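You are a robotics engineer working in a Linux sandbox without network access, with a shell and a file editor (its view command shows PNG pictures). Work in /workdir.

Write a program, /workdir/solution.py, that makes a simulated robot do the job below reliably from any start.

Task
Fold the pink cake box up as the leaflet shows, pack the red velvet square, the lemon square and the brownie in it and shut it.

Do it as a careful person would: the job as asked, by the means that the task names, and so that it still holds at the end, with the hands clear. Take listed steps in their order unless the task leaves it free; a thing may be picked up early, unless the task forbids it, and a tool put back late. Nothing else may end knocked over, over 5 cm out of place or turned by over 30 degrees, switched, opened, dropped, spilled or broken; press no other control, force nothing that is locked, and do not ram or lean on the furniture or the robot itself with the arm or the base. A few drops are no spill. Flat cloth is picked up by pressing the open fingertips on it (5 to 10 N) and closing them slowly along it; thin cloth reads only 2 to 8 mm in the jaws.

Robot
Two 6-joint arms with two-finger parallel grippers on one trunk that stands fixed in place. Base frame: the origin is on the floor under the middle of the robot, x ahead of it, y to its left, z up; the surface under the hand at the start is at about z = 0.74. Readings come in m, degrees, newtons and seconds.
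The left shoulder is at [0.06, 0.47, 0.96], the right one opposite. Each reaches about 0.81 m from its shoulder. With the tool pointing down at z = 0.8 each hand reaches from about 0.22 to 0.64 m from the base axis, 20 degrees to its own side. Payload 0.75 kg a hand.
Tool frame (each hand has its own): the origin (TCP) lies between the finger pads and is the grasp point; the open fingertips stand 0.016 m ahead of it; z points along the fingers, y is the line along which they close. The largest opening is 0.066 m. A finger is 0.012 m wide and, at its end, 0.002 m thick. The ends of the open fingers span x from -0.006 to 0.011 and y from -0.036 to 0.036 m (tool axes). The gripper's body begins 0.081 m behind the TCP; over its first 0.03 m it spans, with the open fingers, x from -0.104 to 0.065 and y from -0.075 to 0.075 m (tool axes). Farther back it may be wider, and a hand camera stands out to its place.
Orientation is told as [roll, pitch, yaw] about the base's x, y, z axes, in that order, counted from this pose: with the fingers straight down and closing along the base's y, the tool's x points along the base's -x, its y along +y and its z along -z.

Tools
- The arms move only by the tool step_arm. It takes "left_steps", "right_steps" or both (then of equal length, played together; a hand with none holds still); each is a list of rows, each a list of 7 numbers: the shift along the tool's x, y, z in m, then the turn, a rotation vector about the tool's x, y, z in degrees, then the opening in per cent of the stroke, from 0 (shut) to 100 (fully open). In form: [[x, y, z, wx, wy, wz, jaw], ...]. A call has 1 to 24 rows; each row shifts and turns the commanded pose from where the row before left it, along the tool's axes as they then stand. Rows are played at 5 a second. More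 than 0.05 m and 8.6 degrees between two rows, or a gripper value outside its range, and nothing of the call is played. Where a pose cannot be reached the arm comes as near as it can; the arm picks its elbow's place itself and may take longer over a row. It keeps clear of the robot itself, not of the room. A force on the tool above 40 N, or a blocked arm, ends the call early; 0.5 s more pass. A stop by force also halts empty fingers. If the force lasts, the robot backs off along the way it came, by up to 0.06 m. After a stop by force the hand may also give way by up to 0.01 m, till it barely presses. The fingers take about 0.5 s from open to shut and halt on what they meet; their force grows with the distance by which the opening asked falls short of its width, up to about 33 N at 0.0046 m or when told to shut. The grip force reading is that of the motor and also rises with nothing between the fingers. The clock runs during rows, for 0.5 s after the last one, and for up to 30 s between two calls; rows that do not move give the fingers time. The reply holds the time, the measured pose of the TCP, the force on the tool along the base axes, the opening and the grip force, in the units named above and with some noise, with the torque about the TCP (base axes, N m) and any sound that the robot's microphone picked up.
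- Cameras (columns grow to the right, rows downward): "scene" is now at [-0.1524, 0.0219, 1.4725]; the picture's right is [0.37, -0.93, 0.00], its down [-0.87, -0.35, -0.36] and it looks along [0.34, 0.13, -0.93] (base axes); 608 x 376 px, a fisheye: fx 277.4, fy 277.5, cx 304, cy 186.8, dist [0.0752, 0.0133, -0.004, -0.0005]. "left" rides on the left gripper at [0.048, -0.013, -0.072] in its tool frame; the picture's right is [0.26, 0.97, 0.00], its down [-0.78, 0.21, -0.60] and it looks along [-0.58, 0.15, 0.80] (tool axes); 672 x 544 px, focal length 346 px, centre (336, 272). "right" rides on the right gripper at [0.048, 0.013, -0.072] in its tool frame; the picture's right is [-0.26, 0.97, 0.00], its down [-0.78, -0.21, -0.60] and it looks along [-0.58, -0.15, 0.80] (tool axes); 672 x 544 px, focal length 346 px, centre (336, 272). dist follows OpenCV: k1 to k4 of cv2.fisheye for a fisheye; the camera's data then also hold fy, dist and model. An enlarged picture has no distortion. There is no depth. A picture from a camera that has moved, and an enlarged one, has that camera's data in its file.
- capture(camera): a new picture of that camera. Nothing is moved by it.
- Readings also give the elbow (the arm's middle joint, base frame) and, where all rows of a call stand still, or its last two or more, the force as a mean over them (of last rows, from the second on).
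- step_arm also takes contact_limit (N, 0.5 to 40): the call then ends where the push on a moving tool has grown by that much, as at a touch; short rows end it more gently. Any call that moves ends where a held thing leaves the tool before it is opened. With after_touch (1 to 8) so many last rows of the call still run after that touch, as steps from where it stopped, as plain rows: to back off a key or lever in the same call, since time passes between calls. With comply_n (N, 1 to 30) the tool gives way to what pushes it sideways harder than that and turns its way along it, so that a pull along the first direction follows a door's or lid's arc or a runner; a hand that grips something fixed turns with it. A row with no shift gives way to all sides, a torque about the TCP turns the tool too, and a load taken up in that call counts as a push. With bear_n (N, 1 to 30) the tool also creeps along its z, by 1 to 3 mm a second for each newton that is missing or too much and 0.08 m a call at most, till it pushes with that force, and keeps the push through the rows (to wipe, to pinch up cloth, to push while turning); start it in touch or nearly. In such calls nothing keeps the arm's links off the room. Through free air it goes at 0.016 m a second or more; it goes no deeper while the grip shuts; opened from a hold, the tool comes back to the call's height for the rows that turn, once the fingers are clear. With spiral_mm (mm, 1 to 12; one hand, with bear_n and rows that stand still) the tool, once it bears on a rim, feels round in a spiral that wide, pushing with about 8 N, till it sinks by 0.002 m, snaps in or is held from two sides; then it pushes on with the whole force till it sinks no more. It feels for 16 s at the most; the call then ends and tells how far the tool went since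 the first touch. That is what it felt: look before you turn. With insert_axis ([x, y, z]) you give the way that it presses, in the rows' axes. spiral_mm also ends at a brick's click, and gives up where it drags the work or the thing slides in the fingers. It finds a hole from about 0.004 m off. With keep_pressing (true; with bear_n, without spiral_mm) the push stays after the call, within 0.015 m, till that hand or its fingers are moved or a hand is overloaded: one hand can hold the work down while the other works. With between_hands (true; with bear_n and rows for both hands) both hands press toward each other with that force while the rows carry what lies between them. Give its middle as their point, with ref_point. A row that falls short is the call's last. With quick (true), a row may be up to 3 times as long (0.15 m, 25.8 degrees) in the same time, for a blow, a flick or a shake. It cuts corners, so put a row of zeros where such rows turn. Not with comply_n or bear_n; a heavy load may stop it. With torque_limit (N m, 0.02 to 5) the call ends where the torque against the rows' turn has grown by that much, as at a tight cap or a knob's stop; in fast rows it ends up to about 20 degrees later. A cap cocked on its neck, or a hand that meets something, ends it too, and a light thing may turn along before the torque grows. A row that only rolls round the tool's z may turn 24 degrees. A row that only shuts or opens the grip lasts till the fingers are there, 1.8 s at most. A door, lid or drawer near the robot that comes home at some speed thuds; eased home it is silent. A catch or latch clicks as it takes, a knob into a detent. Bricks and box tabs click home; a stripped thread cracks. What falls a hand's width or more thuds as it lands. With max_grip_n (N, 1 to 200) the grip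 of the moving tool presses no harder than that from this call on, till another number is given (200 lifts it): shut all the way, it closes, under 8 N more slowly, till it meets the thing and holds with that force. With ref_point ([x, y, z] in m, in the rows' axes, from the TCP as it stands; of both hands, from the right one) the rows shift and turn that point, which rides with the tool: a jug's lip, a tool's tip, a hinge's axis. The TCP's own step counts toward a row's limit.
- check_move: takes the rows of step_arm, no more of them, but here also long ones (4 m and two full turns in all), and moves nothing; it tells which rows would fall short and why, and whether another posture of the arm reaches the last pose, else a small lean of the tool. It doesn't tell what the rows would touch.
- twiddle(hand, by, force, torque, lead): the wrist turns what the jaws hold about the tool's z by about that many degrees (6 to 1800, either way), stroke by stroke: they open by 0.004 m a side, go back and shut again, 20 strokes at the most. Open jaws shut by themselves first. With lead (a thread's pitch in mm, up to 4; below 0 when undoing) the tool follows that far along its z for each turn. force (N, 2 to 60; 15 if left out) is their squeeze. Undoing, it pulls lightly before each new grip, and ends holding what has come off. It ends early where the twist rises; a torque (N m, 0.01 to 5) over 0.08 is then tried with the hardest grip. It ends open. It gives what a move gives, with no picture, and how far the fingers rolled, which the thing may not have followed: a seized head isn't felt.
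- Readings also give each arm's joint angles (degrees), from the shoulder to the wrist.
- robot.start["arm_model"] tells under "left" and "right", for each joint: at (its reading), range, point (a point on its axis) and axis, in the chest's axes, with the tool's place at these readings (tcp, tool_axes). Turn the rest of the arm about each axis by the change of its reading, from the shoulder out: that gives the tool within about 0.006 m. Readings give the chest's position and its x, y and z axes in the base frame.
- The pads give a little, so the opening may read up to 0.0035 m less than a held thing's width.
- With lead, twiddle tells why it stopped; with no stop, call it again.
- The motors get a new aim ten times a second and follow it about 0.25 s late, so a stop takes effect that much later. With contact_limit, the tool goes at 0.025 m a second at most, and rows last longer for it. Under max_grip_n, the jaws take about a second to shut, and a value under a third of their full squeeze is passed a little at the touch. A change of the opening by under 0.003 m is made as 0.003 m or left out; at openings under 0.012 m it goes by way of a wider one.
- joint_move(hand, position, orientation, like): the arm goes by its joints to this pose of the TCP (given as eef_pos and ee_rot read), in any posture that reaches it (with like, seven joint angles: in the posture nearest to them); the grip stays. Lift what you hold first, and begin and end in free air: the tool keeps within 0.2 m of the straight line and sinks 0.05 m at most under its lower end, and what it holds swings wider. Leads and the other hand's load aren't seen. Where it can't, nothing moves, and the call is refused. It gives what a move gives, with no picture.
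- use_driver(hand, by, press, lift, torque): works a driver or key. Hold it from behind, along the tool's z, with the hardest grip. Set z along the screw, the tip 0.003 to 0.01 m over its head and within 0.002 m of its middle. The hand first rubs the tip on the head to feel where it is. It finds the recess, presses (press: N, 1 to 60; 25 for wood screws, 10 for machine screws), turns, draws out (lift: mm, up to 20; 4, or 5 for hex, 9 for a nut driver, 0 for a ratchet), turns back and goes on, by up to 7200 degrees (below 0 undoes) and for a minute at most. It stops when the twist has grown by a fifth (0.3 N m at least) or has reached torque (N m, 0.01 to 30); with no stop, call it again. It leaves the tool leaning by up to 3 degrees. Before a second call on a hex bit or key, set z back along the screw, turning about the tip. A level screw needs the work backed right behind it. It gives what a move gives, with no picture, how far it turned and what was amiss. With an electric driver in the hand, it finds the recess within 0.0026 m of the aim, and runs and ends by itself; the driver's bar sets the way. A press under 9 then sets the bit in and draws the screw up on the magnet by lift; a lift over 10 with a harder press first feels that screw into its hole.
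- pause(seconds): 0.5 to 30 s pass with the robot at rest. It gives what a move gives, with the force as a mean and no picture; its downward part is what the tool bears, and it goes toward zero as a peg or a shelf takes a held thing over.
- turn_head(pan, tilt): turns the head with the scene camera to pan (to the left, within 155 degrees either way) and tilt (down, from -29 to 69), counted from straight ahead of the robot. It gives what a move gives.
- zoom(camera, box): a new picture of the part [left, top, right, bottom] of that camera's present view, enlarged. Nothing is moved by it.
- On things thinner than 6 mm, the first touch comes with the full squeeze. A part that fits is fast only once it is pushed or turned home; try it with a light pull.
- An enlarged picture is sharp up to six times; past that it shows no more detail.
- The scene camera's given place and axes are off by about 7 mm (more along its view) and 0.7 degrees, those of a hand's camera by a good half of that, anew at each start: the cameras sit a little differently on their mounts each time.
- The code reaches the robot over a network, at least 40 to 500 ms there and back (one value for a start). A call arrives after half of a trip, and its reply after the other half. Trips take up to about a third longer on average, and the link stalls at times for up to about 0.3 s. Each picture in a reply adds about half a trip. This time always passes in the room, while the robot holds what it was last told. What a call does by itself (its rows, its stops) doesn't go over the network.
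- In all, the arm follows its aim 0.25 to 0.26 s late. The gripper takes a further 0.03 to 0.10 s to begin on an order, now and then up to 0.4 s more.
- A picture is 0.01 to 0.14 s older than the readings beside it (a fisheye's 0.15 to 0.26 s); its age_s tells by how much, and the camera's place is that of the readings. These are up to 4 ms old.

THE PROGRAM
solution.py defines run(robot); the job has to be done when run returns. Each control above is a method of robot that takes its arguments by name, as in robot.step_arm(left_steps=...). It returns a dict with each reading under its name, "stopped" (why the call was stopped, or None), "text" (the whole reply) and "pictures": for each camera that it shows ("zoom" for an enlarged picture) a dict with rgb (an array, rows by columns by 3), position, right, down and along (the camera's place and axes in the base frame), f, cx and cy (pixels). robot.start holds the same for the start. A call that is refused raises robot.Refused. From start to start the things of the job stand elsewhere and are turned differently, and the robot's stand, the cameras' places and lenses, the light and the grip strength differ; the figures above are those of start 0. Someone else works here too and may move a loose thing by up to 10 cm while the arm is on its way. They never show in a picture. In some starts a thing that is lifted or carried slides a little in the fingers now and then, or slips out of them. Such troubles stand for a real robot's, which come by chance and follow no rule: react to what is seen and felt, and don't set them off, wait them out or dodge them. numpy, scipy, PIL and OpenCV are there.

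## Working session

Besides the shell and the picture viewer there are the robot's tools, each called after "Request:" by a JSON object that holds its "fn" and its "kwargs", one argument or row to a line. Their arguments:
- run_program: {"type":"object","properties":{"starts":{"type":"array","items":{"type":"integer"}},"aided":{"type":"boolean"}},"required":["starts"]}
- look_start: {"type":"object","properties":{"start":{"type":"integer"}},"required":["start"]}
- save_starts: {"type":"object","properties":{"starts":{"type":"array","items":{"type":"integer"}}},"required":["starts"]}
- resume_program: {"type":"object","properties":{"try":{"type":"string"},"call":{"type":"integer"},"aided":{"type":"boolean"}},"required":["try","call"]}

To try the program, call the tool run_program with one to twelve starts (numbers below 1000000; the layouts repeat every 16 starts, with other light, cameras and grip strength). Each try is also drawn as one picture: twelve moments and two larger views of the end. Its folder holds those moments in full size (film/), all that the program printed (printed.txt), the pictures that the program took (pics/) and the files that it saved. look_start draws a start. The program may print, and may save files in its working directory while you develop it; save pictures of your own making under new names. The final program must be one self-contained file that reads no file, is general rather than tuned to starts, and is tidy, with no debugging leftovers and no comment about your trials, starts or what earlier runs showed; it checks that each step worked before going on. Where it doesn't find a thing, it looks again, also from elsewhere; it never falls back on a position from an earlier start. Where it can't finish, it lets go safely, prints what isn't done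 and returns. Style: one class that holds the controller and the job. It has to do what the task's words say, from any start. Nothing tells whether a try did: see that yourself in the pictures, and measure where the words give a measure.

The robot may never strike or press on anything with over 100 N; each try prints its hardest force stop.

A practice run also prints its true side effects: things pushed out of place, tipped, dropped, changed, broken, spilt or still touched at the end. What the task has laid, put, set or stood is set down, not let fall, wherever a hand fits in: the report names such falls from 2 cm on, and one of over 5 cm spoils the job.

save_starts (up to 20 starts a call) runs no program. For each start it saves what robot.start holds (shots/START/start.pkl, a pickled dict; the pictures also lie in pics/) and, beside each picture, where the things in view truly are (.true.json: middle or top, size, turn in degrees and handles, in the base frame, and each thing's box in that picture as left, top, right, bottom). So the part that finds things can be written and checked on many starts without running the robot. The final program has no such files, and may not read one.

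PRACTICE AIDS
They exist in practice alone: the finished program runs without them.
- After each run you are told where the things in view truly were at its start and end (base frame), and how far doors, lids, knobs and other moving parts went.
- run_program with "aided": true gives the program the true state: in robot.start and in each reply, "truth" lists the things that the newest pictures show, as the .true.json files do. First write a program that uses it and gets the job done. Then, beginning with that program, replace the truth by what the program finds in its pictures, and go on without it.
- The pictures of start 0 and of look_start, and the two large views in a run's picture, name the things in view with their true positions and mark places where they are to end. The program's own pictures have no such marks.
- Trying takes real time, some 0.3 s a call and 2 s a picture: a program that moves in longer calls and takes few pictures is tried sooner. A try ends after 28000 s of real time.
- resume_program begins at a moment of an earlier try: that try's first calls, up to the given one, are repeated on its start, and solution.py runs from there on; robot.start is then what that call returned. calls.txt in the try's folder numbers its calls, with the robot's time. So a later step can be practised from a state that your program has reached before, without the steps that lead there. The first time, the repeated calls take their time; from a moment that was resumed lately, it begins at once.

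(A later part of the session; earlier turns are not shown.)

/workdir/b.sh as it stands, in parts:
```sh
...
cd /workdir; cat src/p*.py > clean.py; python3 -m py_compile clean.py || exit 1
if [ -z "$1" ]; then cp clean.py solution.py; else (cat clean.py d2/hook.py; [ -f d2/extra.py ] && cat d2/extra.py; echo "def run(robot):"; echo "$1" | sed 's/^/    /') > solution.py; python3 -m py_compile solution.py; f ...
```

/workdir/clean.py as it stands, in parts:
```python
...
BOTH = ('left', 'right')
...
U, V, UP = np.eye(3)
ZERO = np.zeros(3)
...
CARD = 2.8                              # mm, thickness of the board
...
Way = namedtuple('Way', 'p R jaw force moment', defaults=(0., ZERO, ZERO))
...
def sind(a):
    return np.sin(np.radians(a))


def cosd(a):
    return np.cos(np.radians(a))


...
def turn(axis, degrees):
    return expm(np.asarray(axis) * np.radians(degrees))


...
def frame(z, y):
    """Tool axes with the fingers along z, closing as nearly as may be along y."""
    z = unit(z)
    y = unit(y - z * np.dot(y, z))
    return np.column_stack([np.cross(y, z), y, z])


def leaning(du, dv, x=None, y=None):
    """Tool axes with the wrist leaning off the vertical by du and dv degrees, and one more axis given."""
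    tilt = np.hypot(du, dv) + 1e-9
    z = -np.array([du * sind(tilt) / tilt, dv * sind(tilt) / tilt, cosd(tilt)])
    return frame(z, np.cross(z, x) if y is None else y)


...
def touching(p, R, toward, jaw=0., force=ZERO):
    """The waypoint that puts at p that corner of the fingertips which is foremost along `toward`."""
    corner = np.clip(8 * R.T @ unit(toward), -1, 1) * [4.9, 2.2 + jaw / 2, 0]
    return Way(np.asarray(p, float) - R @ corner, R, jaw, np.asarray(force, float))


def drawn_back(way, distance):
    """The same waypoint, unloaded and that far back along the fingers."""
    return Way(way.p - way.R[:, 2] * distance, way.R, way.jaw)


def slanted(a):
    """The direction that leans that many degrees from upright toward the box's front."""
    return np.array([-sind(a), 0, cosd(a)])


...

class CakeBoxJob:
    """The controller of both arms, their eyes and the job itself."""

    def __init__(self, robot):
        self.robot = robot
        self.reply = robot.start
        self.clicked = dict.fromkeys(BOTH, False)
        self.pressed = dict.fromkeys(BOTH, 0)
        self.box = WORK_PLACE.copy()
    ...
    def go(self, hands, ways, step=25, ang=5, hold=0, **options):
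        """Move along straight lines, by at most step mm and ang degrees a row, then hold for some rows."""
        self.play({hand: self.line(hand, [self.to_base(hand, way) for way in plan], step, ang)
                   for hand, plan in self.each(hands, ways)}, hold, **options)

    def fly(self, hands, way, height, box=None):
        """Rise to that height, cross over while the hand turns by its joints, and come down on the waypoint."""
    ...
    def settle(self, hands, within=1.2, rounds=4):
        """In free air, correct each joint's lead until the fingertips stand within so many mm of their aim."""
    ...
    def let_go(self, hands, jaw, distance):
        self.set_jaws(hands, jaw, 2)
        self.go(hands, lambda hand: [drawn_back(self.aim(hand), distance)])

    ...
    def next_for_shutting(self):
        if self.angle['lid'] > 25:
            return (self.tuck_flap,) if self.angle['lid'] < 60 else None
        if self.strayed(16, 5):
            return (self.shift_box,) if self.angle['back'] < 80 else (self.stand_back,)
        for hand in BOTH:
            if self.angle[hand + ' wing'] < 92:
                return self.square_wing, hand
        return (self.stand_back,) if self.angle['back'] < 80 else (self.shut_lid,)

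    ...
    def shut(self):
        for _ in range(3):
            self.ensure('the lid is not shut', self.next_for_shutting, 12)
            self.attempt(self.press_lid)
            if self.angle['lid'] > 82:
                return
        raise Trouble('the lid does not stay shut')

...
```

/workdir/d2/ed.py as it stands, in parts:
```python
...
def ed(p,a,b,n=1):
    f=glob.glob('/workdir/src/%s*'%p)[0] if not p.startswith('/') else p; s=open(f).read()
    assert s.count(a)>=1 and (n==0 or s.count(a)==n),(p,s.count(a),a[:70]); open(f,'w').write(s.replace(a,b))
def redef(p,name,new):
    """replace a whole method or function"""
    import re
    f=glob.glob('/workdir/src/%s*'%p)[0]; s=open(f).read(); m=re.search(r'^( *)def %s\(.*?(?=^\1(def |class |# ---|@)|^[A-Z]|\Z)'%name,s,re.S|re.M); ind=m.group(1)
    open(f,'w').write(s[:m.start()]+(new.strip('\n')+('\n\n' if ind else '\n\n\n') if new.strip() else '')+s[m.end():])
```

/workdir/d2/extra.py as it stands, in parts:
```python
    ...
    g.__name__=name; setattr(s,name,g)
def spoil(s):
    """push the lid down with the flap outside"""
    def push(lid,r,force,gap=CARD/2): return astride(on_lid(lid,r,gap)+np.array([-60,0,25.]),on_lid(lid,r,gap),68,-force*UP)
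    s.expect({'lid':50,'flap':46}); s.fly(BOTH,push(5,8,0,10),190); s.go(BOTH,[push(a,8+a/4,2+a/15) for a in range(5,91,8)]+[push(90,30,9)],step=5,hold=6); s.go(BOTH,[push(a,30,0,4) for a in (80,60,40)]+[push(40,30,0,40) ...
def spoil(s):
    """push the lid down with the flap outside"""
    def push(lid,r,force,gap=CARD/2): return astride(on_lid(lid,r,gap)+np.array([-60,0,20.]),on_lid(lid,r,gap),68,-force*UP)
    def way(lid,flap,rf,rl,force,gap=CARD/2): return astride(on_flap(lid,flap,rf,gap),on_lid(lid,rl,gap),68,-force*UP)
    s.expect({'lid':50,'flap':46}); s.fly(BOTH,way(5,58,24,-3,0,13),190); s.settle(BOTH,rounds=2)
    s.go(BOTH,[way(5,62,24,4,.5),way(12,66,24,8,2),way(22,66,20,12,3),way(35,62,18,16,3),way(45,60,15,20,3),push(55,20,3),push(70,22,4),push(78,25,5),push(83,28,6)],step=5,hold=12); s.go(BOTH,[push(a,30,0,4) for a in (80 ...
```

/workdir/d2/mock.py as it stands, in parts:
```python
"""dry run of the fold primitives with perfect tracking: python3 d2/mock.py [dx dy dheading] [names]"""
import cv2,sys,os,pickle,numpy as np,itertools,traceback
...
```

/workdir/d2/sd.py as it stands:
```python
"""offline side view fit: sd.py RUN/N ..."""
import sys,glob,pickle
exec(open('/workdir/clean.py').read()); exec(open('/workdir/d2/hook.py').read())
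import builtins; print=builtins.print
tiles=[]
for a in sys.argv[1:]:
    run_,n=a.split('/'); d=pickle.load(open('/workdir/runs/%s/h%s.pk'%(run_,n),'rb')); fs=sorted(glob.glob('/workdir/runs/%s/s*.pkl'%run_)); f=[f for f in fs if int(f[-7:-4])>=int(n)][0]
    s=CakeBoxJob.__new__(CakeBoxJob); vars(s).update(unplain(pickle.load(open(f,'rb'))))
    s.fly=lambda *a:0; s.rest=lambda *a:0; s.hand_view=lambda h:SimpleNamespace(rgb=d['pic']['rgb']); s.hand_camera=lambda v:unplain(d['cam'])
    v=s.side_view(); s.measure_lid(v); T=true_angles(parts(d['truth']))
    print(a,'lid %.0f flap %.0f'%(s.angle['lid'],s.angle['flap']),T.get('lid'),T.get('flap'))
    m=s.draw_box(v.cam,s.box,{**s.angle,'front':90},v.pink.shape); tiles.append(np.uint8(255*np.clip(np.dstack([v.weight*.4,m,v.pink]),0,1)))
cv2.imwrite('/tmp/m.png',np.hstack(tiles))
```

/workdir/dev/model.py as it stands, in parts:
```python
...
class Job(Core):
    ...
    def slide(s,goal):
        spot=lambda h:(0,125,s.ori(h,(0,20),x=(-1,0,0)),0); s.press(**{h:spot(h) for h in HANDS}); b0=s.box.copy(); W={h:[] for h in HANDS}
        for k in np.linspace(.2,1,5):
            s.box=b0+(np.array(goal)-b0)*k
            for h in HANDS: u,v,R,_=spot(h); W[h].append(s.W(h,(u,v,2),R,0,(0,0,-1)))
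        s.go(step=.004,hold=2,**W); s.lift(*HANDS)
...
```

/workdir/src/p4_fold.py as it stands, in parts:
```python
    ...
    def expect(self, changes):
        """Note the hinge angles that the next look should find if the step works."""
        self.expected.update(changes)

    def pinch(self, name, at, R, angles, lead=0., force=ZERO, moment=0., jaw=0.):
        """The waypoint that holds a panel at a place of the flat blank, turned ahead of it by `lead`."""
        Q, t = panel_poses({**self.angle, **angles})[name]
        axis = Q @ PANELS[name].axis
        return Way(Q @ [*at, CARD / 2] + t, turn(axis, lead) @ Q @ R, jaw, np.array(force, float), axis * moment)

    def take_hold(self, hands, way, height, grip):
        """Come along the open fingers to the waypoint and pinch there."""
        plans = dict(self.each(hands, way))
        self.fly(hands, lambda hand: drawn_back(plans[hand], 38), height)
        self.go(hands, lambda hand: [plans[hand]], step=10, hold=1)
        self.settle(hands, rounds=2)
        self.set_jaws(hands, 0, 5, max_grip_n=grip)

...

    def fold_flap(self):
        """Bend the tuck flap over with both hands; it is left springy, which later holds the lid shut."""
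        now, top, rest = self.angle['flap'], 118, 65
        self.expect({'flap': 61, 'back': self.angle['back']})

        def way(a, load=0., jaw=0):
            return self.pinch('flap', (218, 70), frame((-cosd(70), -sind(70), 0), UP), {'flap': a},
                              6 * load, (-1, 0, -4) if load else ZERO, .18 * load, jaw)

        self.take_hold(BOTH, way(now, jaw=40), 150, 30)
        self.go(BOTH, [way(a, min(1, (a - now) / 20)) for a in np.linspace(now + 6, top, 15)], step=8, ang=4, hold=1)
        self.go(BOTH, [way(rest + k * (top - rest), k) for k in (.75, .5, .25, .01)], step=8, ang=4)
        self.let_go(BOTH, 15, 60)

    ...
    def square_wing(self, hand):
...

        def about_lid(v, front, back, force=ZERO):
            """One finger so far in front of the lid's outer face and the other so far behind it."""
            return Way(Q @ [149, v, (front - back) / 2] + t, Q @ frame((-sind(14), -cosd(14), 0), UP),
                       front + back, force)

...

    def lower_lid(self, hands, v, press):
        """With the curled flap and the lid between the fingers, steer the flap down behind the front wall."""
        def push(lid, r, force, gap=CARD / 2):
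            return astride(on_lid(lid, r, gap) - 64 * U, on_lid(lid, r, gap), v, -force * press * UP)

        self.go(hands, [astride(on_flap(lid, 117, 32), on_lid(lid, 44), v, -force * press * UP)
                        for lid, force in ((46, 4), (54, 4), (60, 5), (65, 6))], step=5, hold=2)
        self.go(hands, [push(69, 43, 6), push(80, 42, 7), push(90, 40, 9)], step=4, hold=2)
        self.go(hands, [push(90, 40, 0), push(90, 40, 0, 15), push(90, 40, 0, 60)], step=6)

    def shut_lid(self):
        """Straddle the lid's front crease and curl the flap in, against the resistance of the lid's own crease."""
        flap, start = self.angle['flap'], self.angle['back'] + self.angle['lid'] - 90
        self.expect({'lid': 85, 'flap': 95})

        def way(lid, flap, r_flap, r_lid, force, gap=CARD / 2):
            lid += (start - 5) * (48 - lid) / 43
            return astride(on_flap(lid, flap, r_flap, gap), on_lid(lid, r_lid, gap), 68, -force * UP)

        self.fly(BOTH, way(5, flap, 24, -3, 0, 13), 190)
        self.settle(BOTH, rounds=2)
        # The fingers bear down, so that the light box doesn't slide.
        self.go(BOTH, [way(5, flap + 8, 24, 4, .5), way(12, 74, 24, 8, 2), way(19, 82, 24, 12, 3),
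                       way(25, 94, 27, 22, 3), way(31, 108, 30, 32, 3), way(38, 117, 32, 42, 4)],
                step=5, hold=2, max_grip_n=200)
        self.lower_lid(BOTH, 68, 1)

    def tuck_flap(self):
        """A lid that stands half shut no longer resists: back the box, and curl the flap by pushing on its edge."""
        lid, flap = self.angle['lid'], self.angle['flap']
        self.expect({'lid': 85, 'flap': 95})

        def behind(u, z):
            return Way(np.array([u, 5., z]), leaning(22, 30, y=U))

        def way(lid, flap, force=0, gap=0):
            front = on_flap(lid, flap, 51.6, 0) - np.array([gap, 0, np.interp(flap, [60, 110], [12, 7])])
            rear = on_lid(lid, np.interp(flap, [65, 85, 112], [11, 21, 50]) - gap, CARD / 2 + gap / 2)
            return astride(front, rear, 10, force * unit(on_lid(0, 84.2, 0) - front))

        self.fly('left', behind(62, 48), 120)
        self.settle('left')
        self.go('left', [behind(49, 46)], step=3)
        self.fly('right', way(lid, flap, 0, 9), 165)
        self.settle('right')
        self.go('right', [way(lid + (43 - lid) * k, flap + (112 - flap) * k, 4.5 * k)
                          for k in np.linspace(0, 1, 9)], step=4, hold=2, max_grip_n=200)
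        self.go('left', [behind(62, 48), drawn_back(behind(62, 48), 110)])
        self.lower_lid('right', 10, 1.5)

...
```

```bash
cd /workdir
python3 - <<'E'
exec(open('d2/ed.py').read())
s=open('src/p2_arm.py').read(); a=s.index('def slanted'); b=s.index('class CakeBoxJob'); open('src/p2_arm.py','w').write(s[:a]+s[b:])
s=open('src/p4_fold.py').read(); open('src/p4_fold.py','w').write(s.replace('about_lid(','on_lid('))
redef('p4','lower_lid','')
redef('p4','shut_lid','''
    def shut_lid(self):
        """Straddle the lid's front crease, curl the flap in and steer it down behind the front wall."""
        flap, start = self.angle['flap'], self.angle['back'] + self.angle['lid'] - 90
        self.expect({'lid': 85, 'flap': 95})

        def along(a):
            return np.array([-sind(a), 0, cosd(a)])

        def on_lid(lid, r, gap):
            return np.array([44, 68, 59.4]) + (84.2 - r) * along(lid) + gap * along(lid - 90)

        def way(outer, inner, force):
            du, _, dz = inner - outer
            R = turn(V, -np.degrees(np.arctan2(dz, du))) @ leaning(0, 29, y=U)
            return Way((outer + inner) / 2 - 4.9 * R[:, 0], R, np.hypot(du, dz), -force * UP)

        def steer(lid, flap, r_flap, r_lid, force, gap=CARD / 2):
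            """One finger on the flap and one on the lid, each that far from the crease between them."""
            lid += (start - 5) * max(0, 48 - lid) / 43
            outer = on_lid(lid, 0, 0) + r_flap * along(lid + flap) + gap * along(lid + flap - 90)
            return way(outer, on_lid(lid, r_lid, gap), force)

        def push(lid, r, force, gap=CARD / 2):
            return way(on_lid(lid, r, gap) - 64 * U, on_lid(lid, r, gap), force)

        self.fly(BOTH, steer(5, flap, 24, -3, 0, 13), 190)
        self.settle(BOTH, rounds=2)
        # The flap is curled against the resistance of the lid's hinge. The fingers bear down, or the box would slide.
        self.go(BOTH, [steer(5, flap + 8, 24, 4, .5), steer(12, 74, 24, 8, 2), steer(19, 82, 24, 12, 3),
                       steer(25, 94, 27, 22, 3), steer(31, 108, 30, 32, 3), steer(38, 117, 32, 42, 4)],
                step=5, hold=2, max_grip_n=200)
        self.go(BOTH, [steer(lid, 117, 32, 44, force) for lid, force in ((46, 4), (54, 4), (60, 5), (65, 6))],
                step=5, hold=2)
        self.go(BOTH, [push(69, 43, 6), push(80, 42, 7), push(90, 40, 9)], step=4, hold=2)
        self.go(BOTH, [push(90, 40, 0), push(90, 40, 0, 15), push(90, 40, 0, 60)], step=6)
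''')
redef('p4','tuck_flap','''
    def reopen_lid(self):
        """The flap has missed the box: hold the left wall down, and lift the lid back by the flap."""
        lid, flap = self.angle['lid'], self.angle['flap']
        self.expect({'lid': 10, 'flap': 56, 'back': 88})

        def on_wall(z, force=0):
            return touching((-8, 106, z), leaning(0, 25, y=U), -UP, 54, -force * UP)

        self.fly('left', drawn_back(on_wall(62), 15), 150)
        self.settle('left')
        self.go('left', [on_wall(62), on_wall(61, 16)], step=4, hold=2)
        self.take_hold('right', self.flap_pinch(flap, jaw=30), 150, 30)
        self.go('right', [self.flap_pinch(flap + (85 - flap) * k, k / 2, lid=lid * (1 - k))._replace(force=k * U)
                          for k in np.linspace(0, 1, 9)], step=6, ang=4, hold=5)
        self.go('right', [self.flap_pinch(60, lid=6)], step=6, ang=4)
        self.let_go('right', 15, 60)
        self.let_go('left', 54, 60)
''')
redef('p4','fold_flap','''
    def flap_pinch(self, a, load=0., jaw=0, **angles):
        return self.pinch('flap', (218, 70), frame((-cosd(70), -sind(70), 0), UP), {'flap': a, **angles},
                          6 * load, (-1, 0, -4) if load else ZERO, .18 * load, jaw)

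    def fold_flap(self):
        """Bend the tuck flap over with both hands; it is left springy, which later holds the lid shut."""
        now, top, rest, way = self.angle['flap'], 118, 65, self.flap_pinch
        self.expect({'flap': 61, 'back': self.angle['back']})
        self.take_hold(BOTH, way(now, jaw=40), 150, 30)
        self.go(BOTH, [way(a, min(1, (a - now) / 20)) for a in np.linspace(now + 6, top, 15)], step=8, ang=4, hold=1)
        self.go(BOTH, [way(rest + k * (top - rest), k) for k in (.75, .5, .25, .01)], step=8, ang=4)
        self.let_go(BOTH, 15, 60)
''')
ed('p6',"self.tuck_flap,","self.reopen_lid,")
s=open('d2/mock.py').read(); open('d2/mock.py','w').write(s.replace('tuck_flap','reopen_lid'))
s=open('d2/extra.py').read(); a=s.index('def spoil'); b=s.rindex('def spoil')
open('d2/extra.py','w').write(s[:a]+'''def slanted(a): return np.array([-sind(a),0,cosd(a)])
def on_lid(lid,r,gap=CARD/2): return np.array([44,0,59.4])+(84.2-r)*slanted(lid)+gap*slanted(lid-90)
def on_flap(lid,flap,r,gap=CARD/2): return on_lid(lid,0,0)+r*slanted(lid+flap)+gap*slanted(lid+flap-90)
def astride(front,rear,v,force=ZERO):
    du,_,dz=rear-front; R=turn(V,-np.degrees(np.arctan2(dz,du)))@leaning(0,29,y=U); return Way((front+rear)/2+v*V-4.9*R[:,0],R,np.hypot(du,dz),force)
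'''+s[b:])
E
./b.sh; awk 'length>120{print FILENAME": "FNR}' clean.py; python3 d2/mock.py reopen_lid shut_lid fold_flap; python3 d2/mock.py -20 10 -3 reopen_lid;  python3 d2/mock.py 25 -10 3 reopen_lid; grep -n "def reopen_lid" clean.py
```

```text
   reopen_lid:1379 fly R platform 3
   reopen_lid:1379 R platform 5
   shut_lid:1363 L j4 9, R j4 9
   shut_lid:1365 L flap 4, R flap 4
   shut_lid:1366 L flap 4, R flap 4
rows 527
   reopen_lid:1379 fly R platform -31
   reopen_lid:1379 R platform -27
   reopen_lid:1380 R platform -18
   reopen_lid:1379 fly R platform -3
   reopen_lid:1379 R platform -3
   reopen_lid:1380 R platform 4
rows 309
rows 293
1368:    def reopen_lid(self):
```

```bash
cd /workdir && cat b.sh && wc -l src/*.py solution.py
```

```text
#!/bin/bash
# b.sh 'python lines of run(robot)': dev build; no argument: clean build
cd /workdir; cat src/p*.py > clean.py; python3 -m py_compile clean.py || exit 1
if [ -z "$1" ]; then cp clean.py solution.py; else (cat clean.py d2/hook.py; [ -f d2/extra.py ] && cat d2/extra.py; echo "def run(robot):"; echo "$1" | sed 's/^/    /') > solution.py; python3 -m py_compile solution.py; fi
   377 src/p1_head.py
   289 src/p2_arm.py
   262 src/p3_eyes.py
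   467 src/p4_fold.py
   215 src/p5_cakes.py
   168 src/p6_job.py
  1778 solution.py
  3556 total
```

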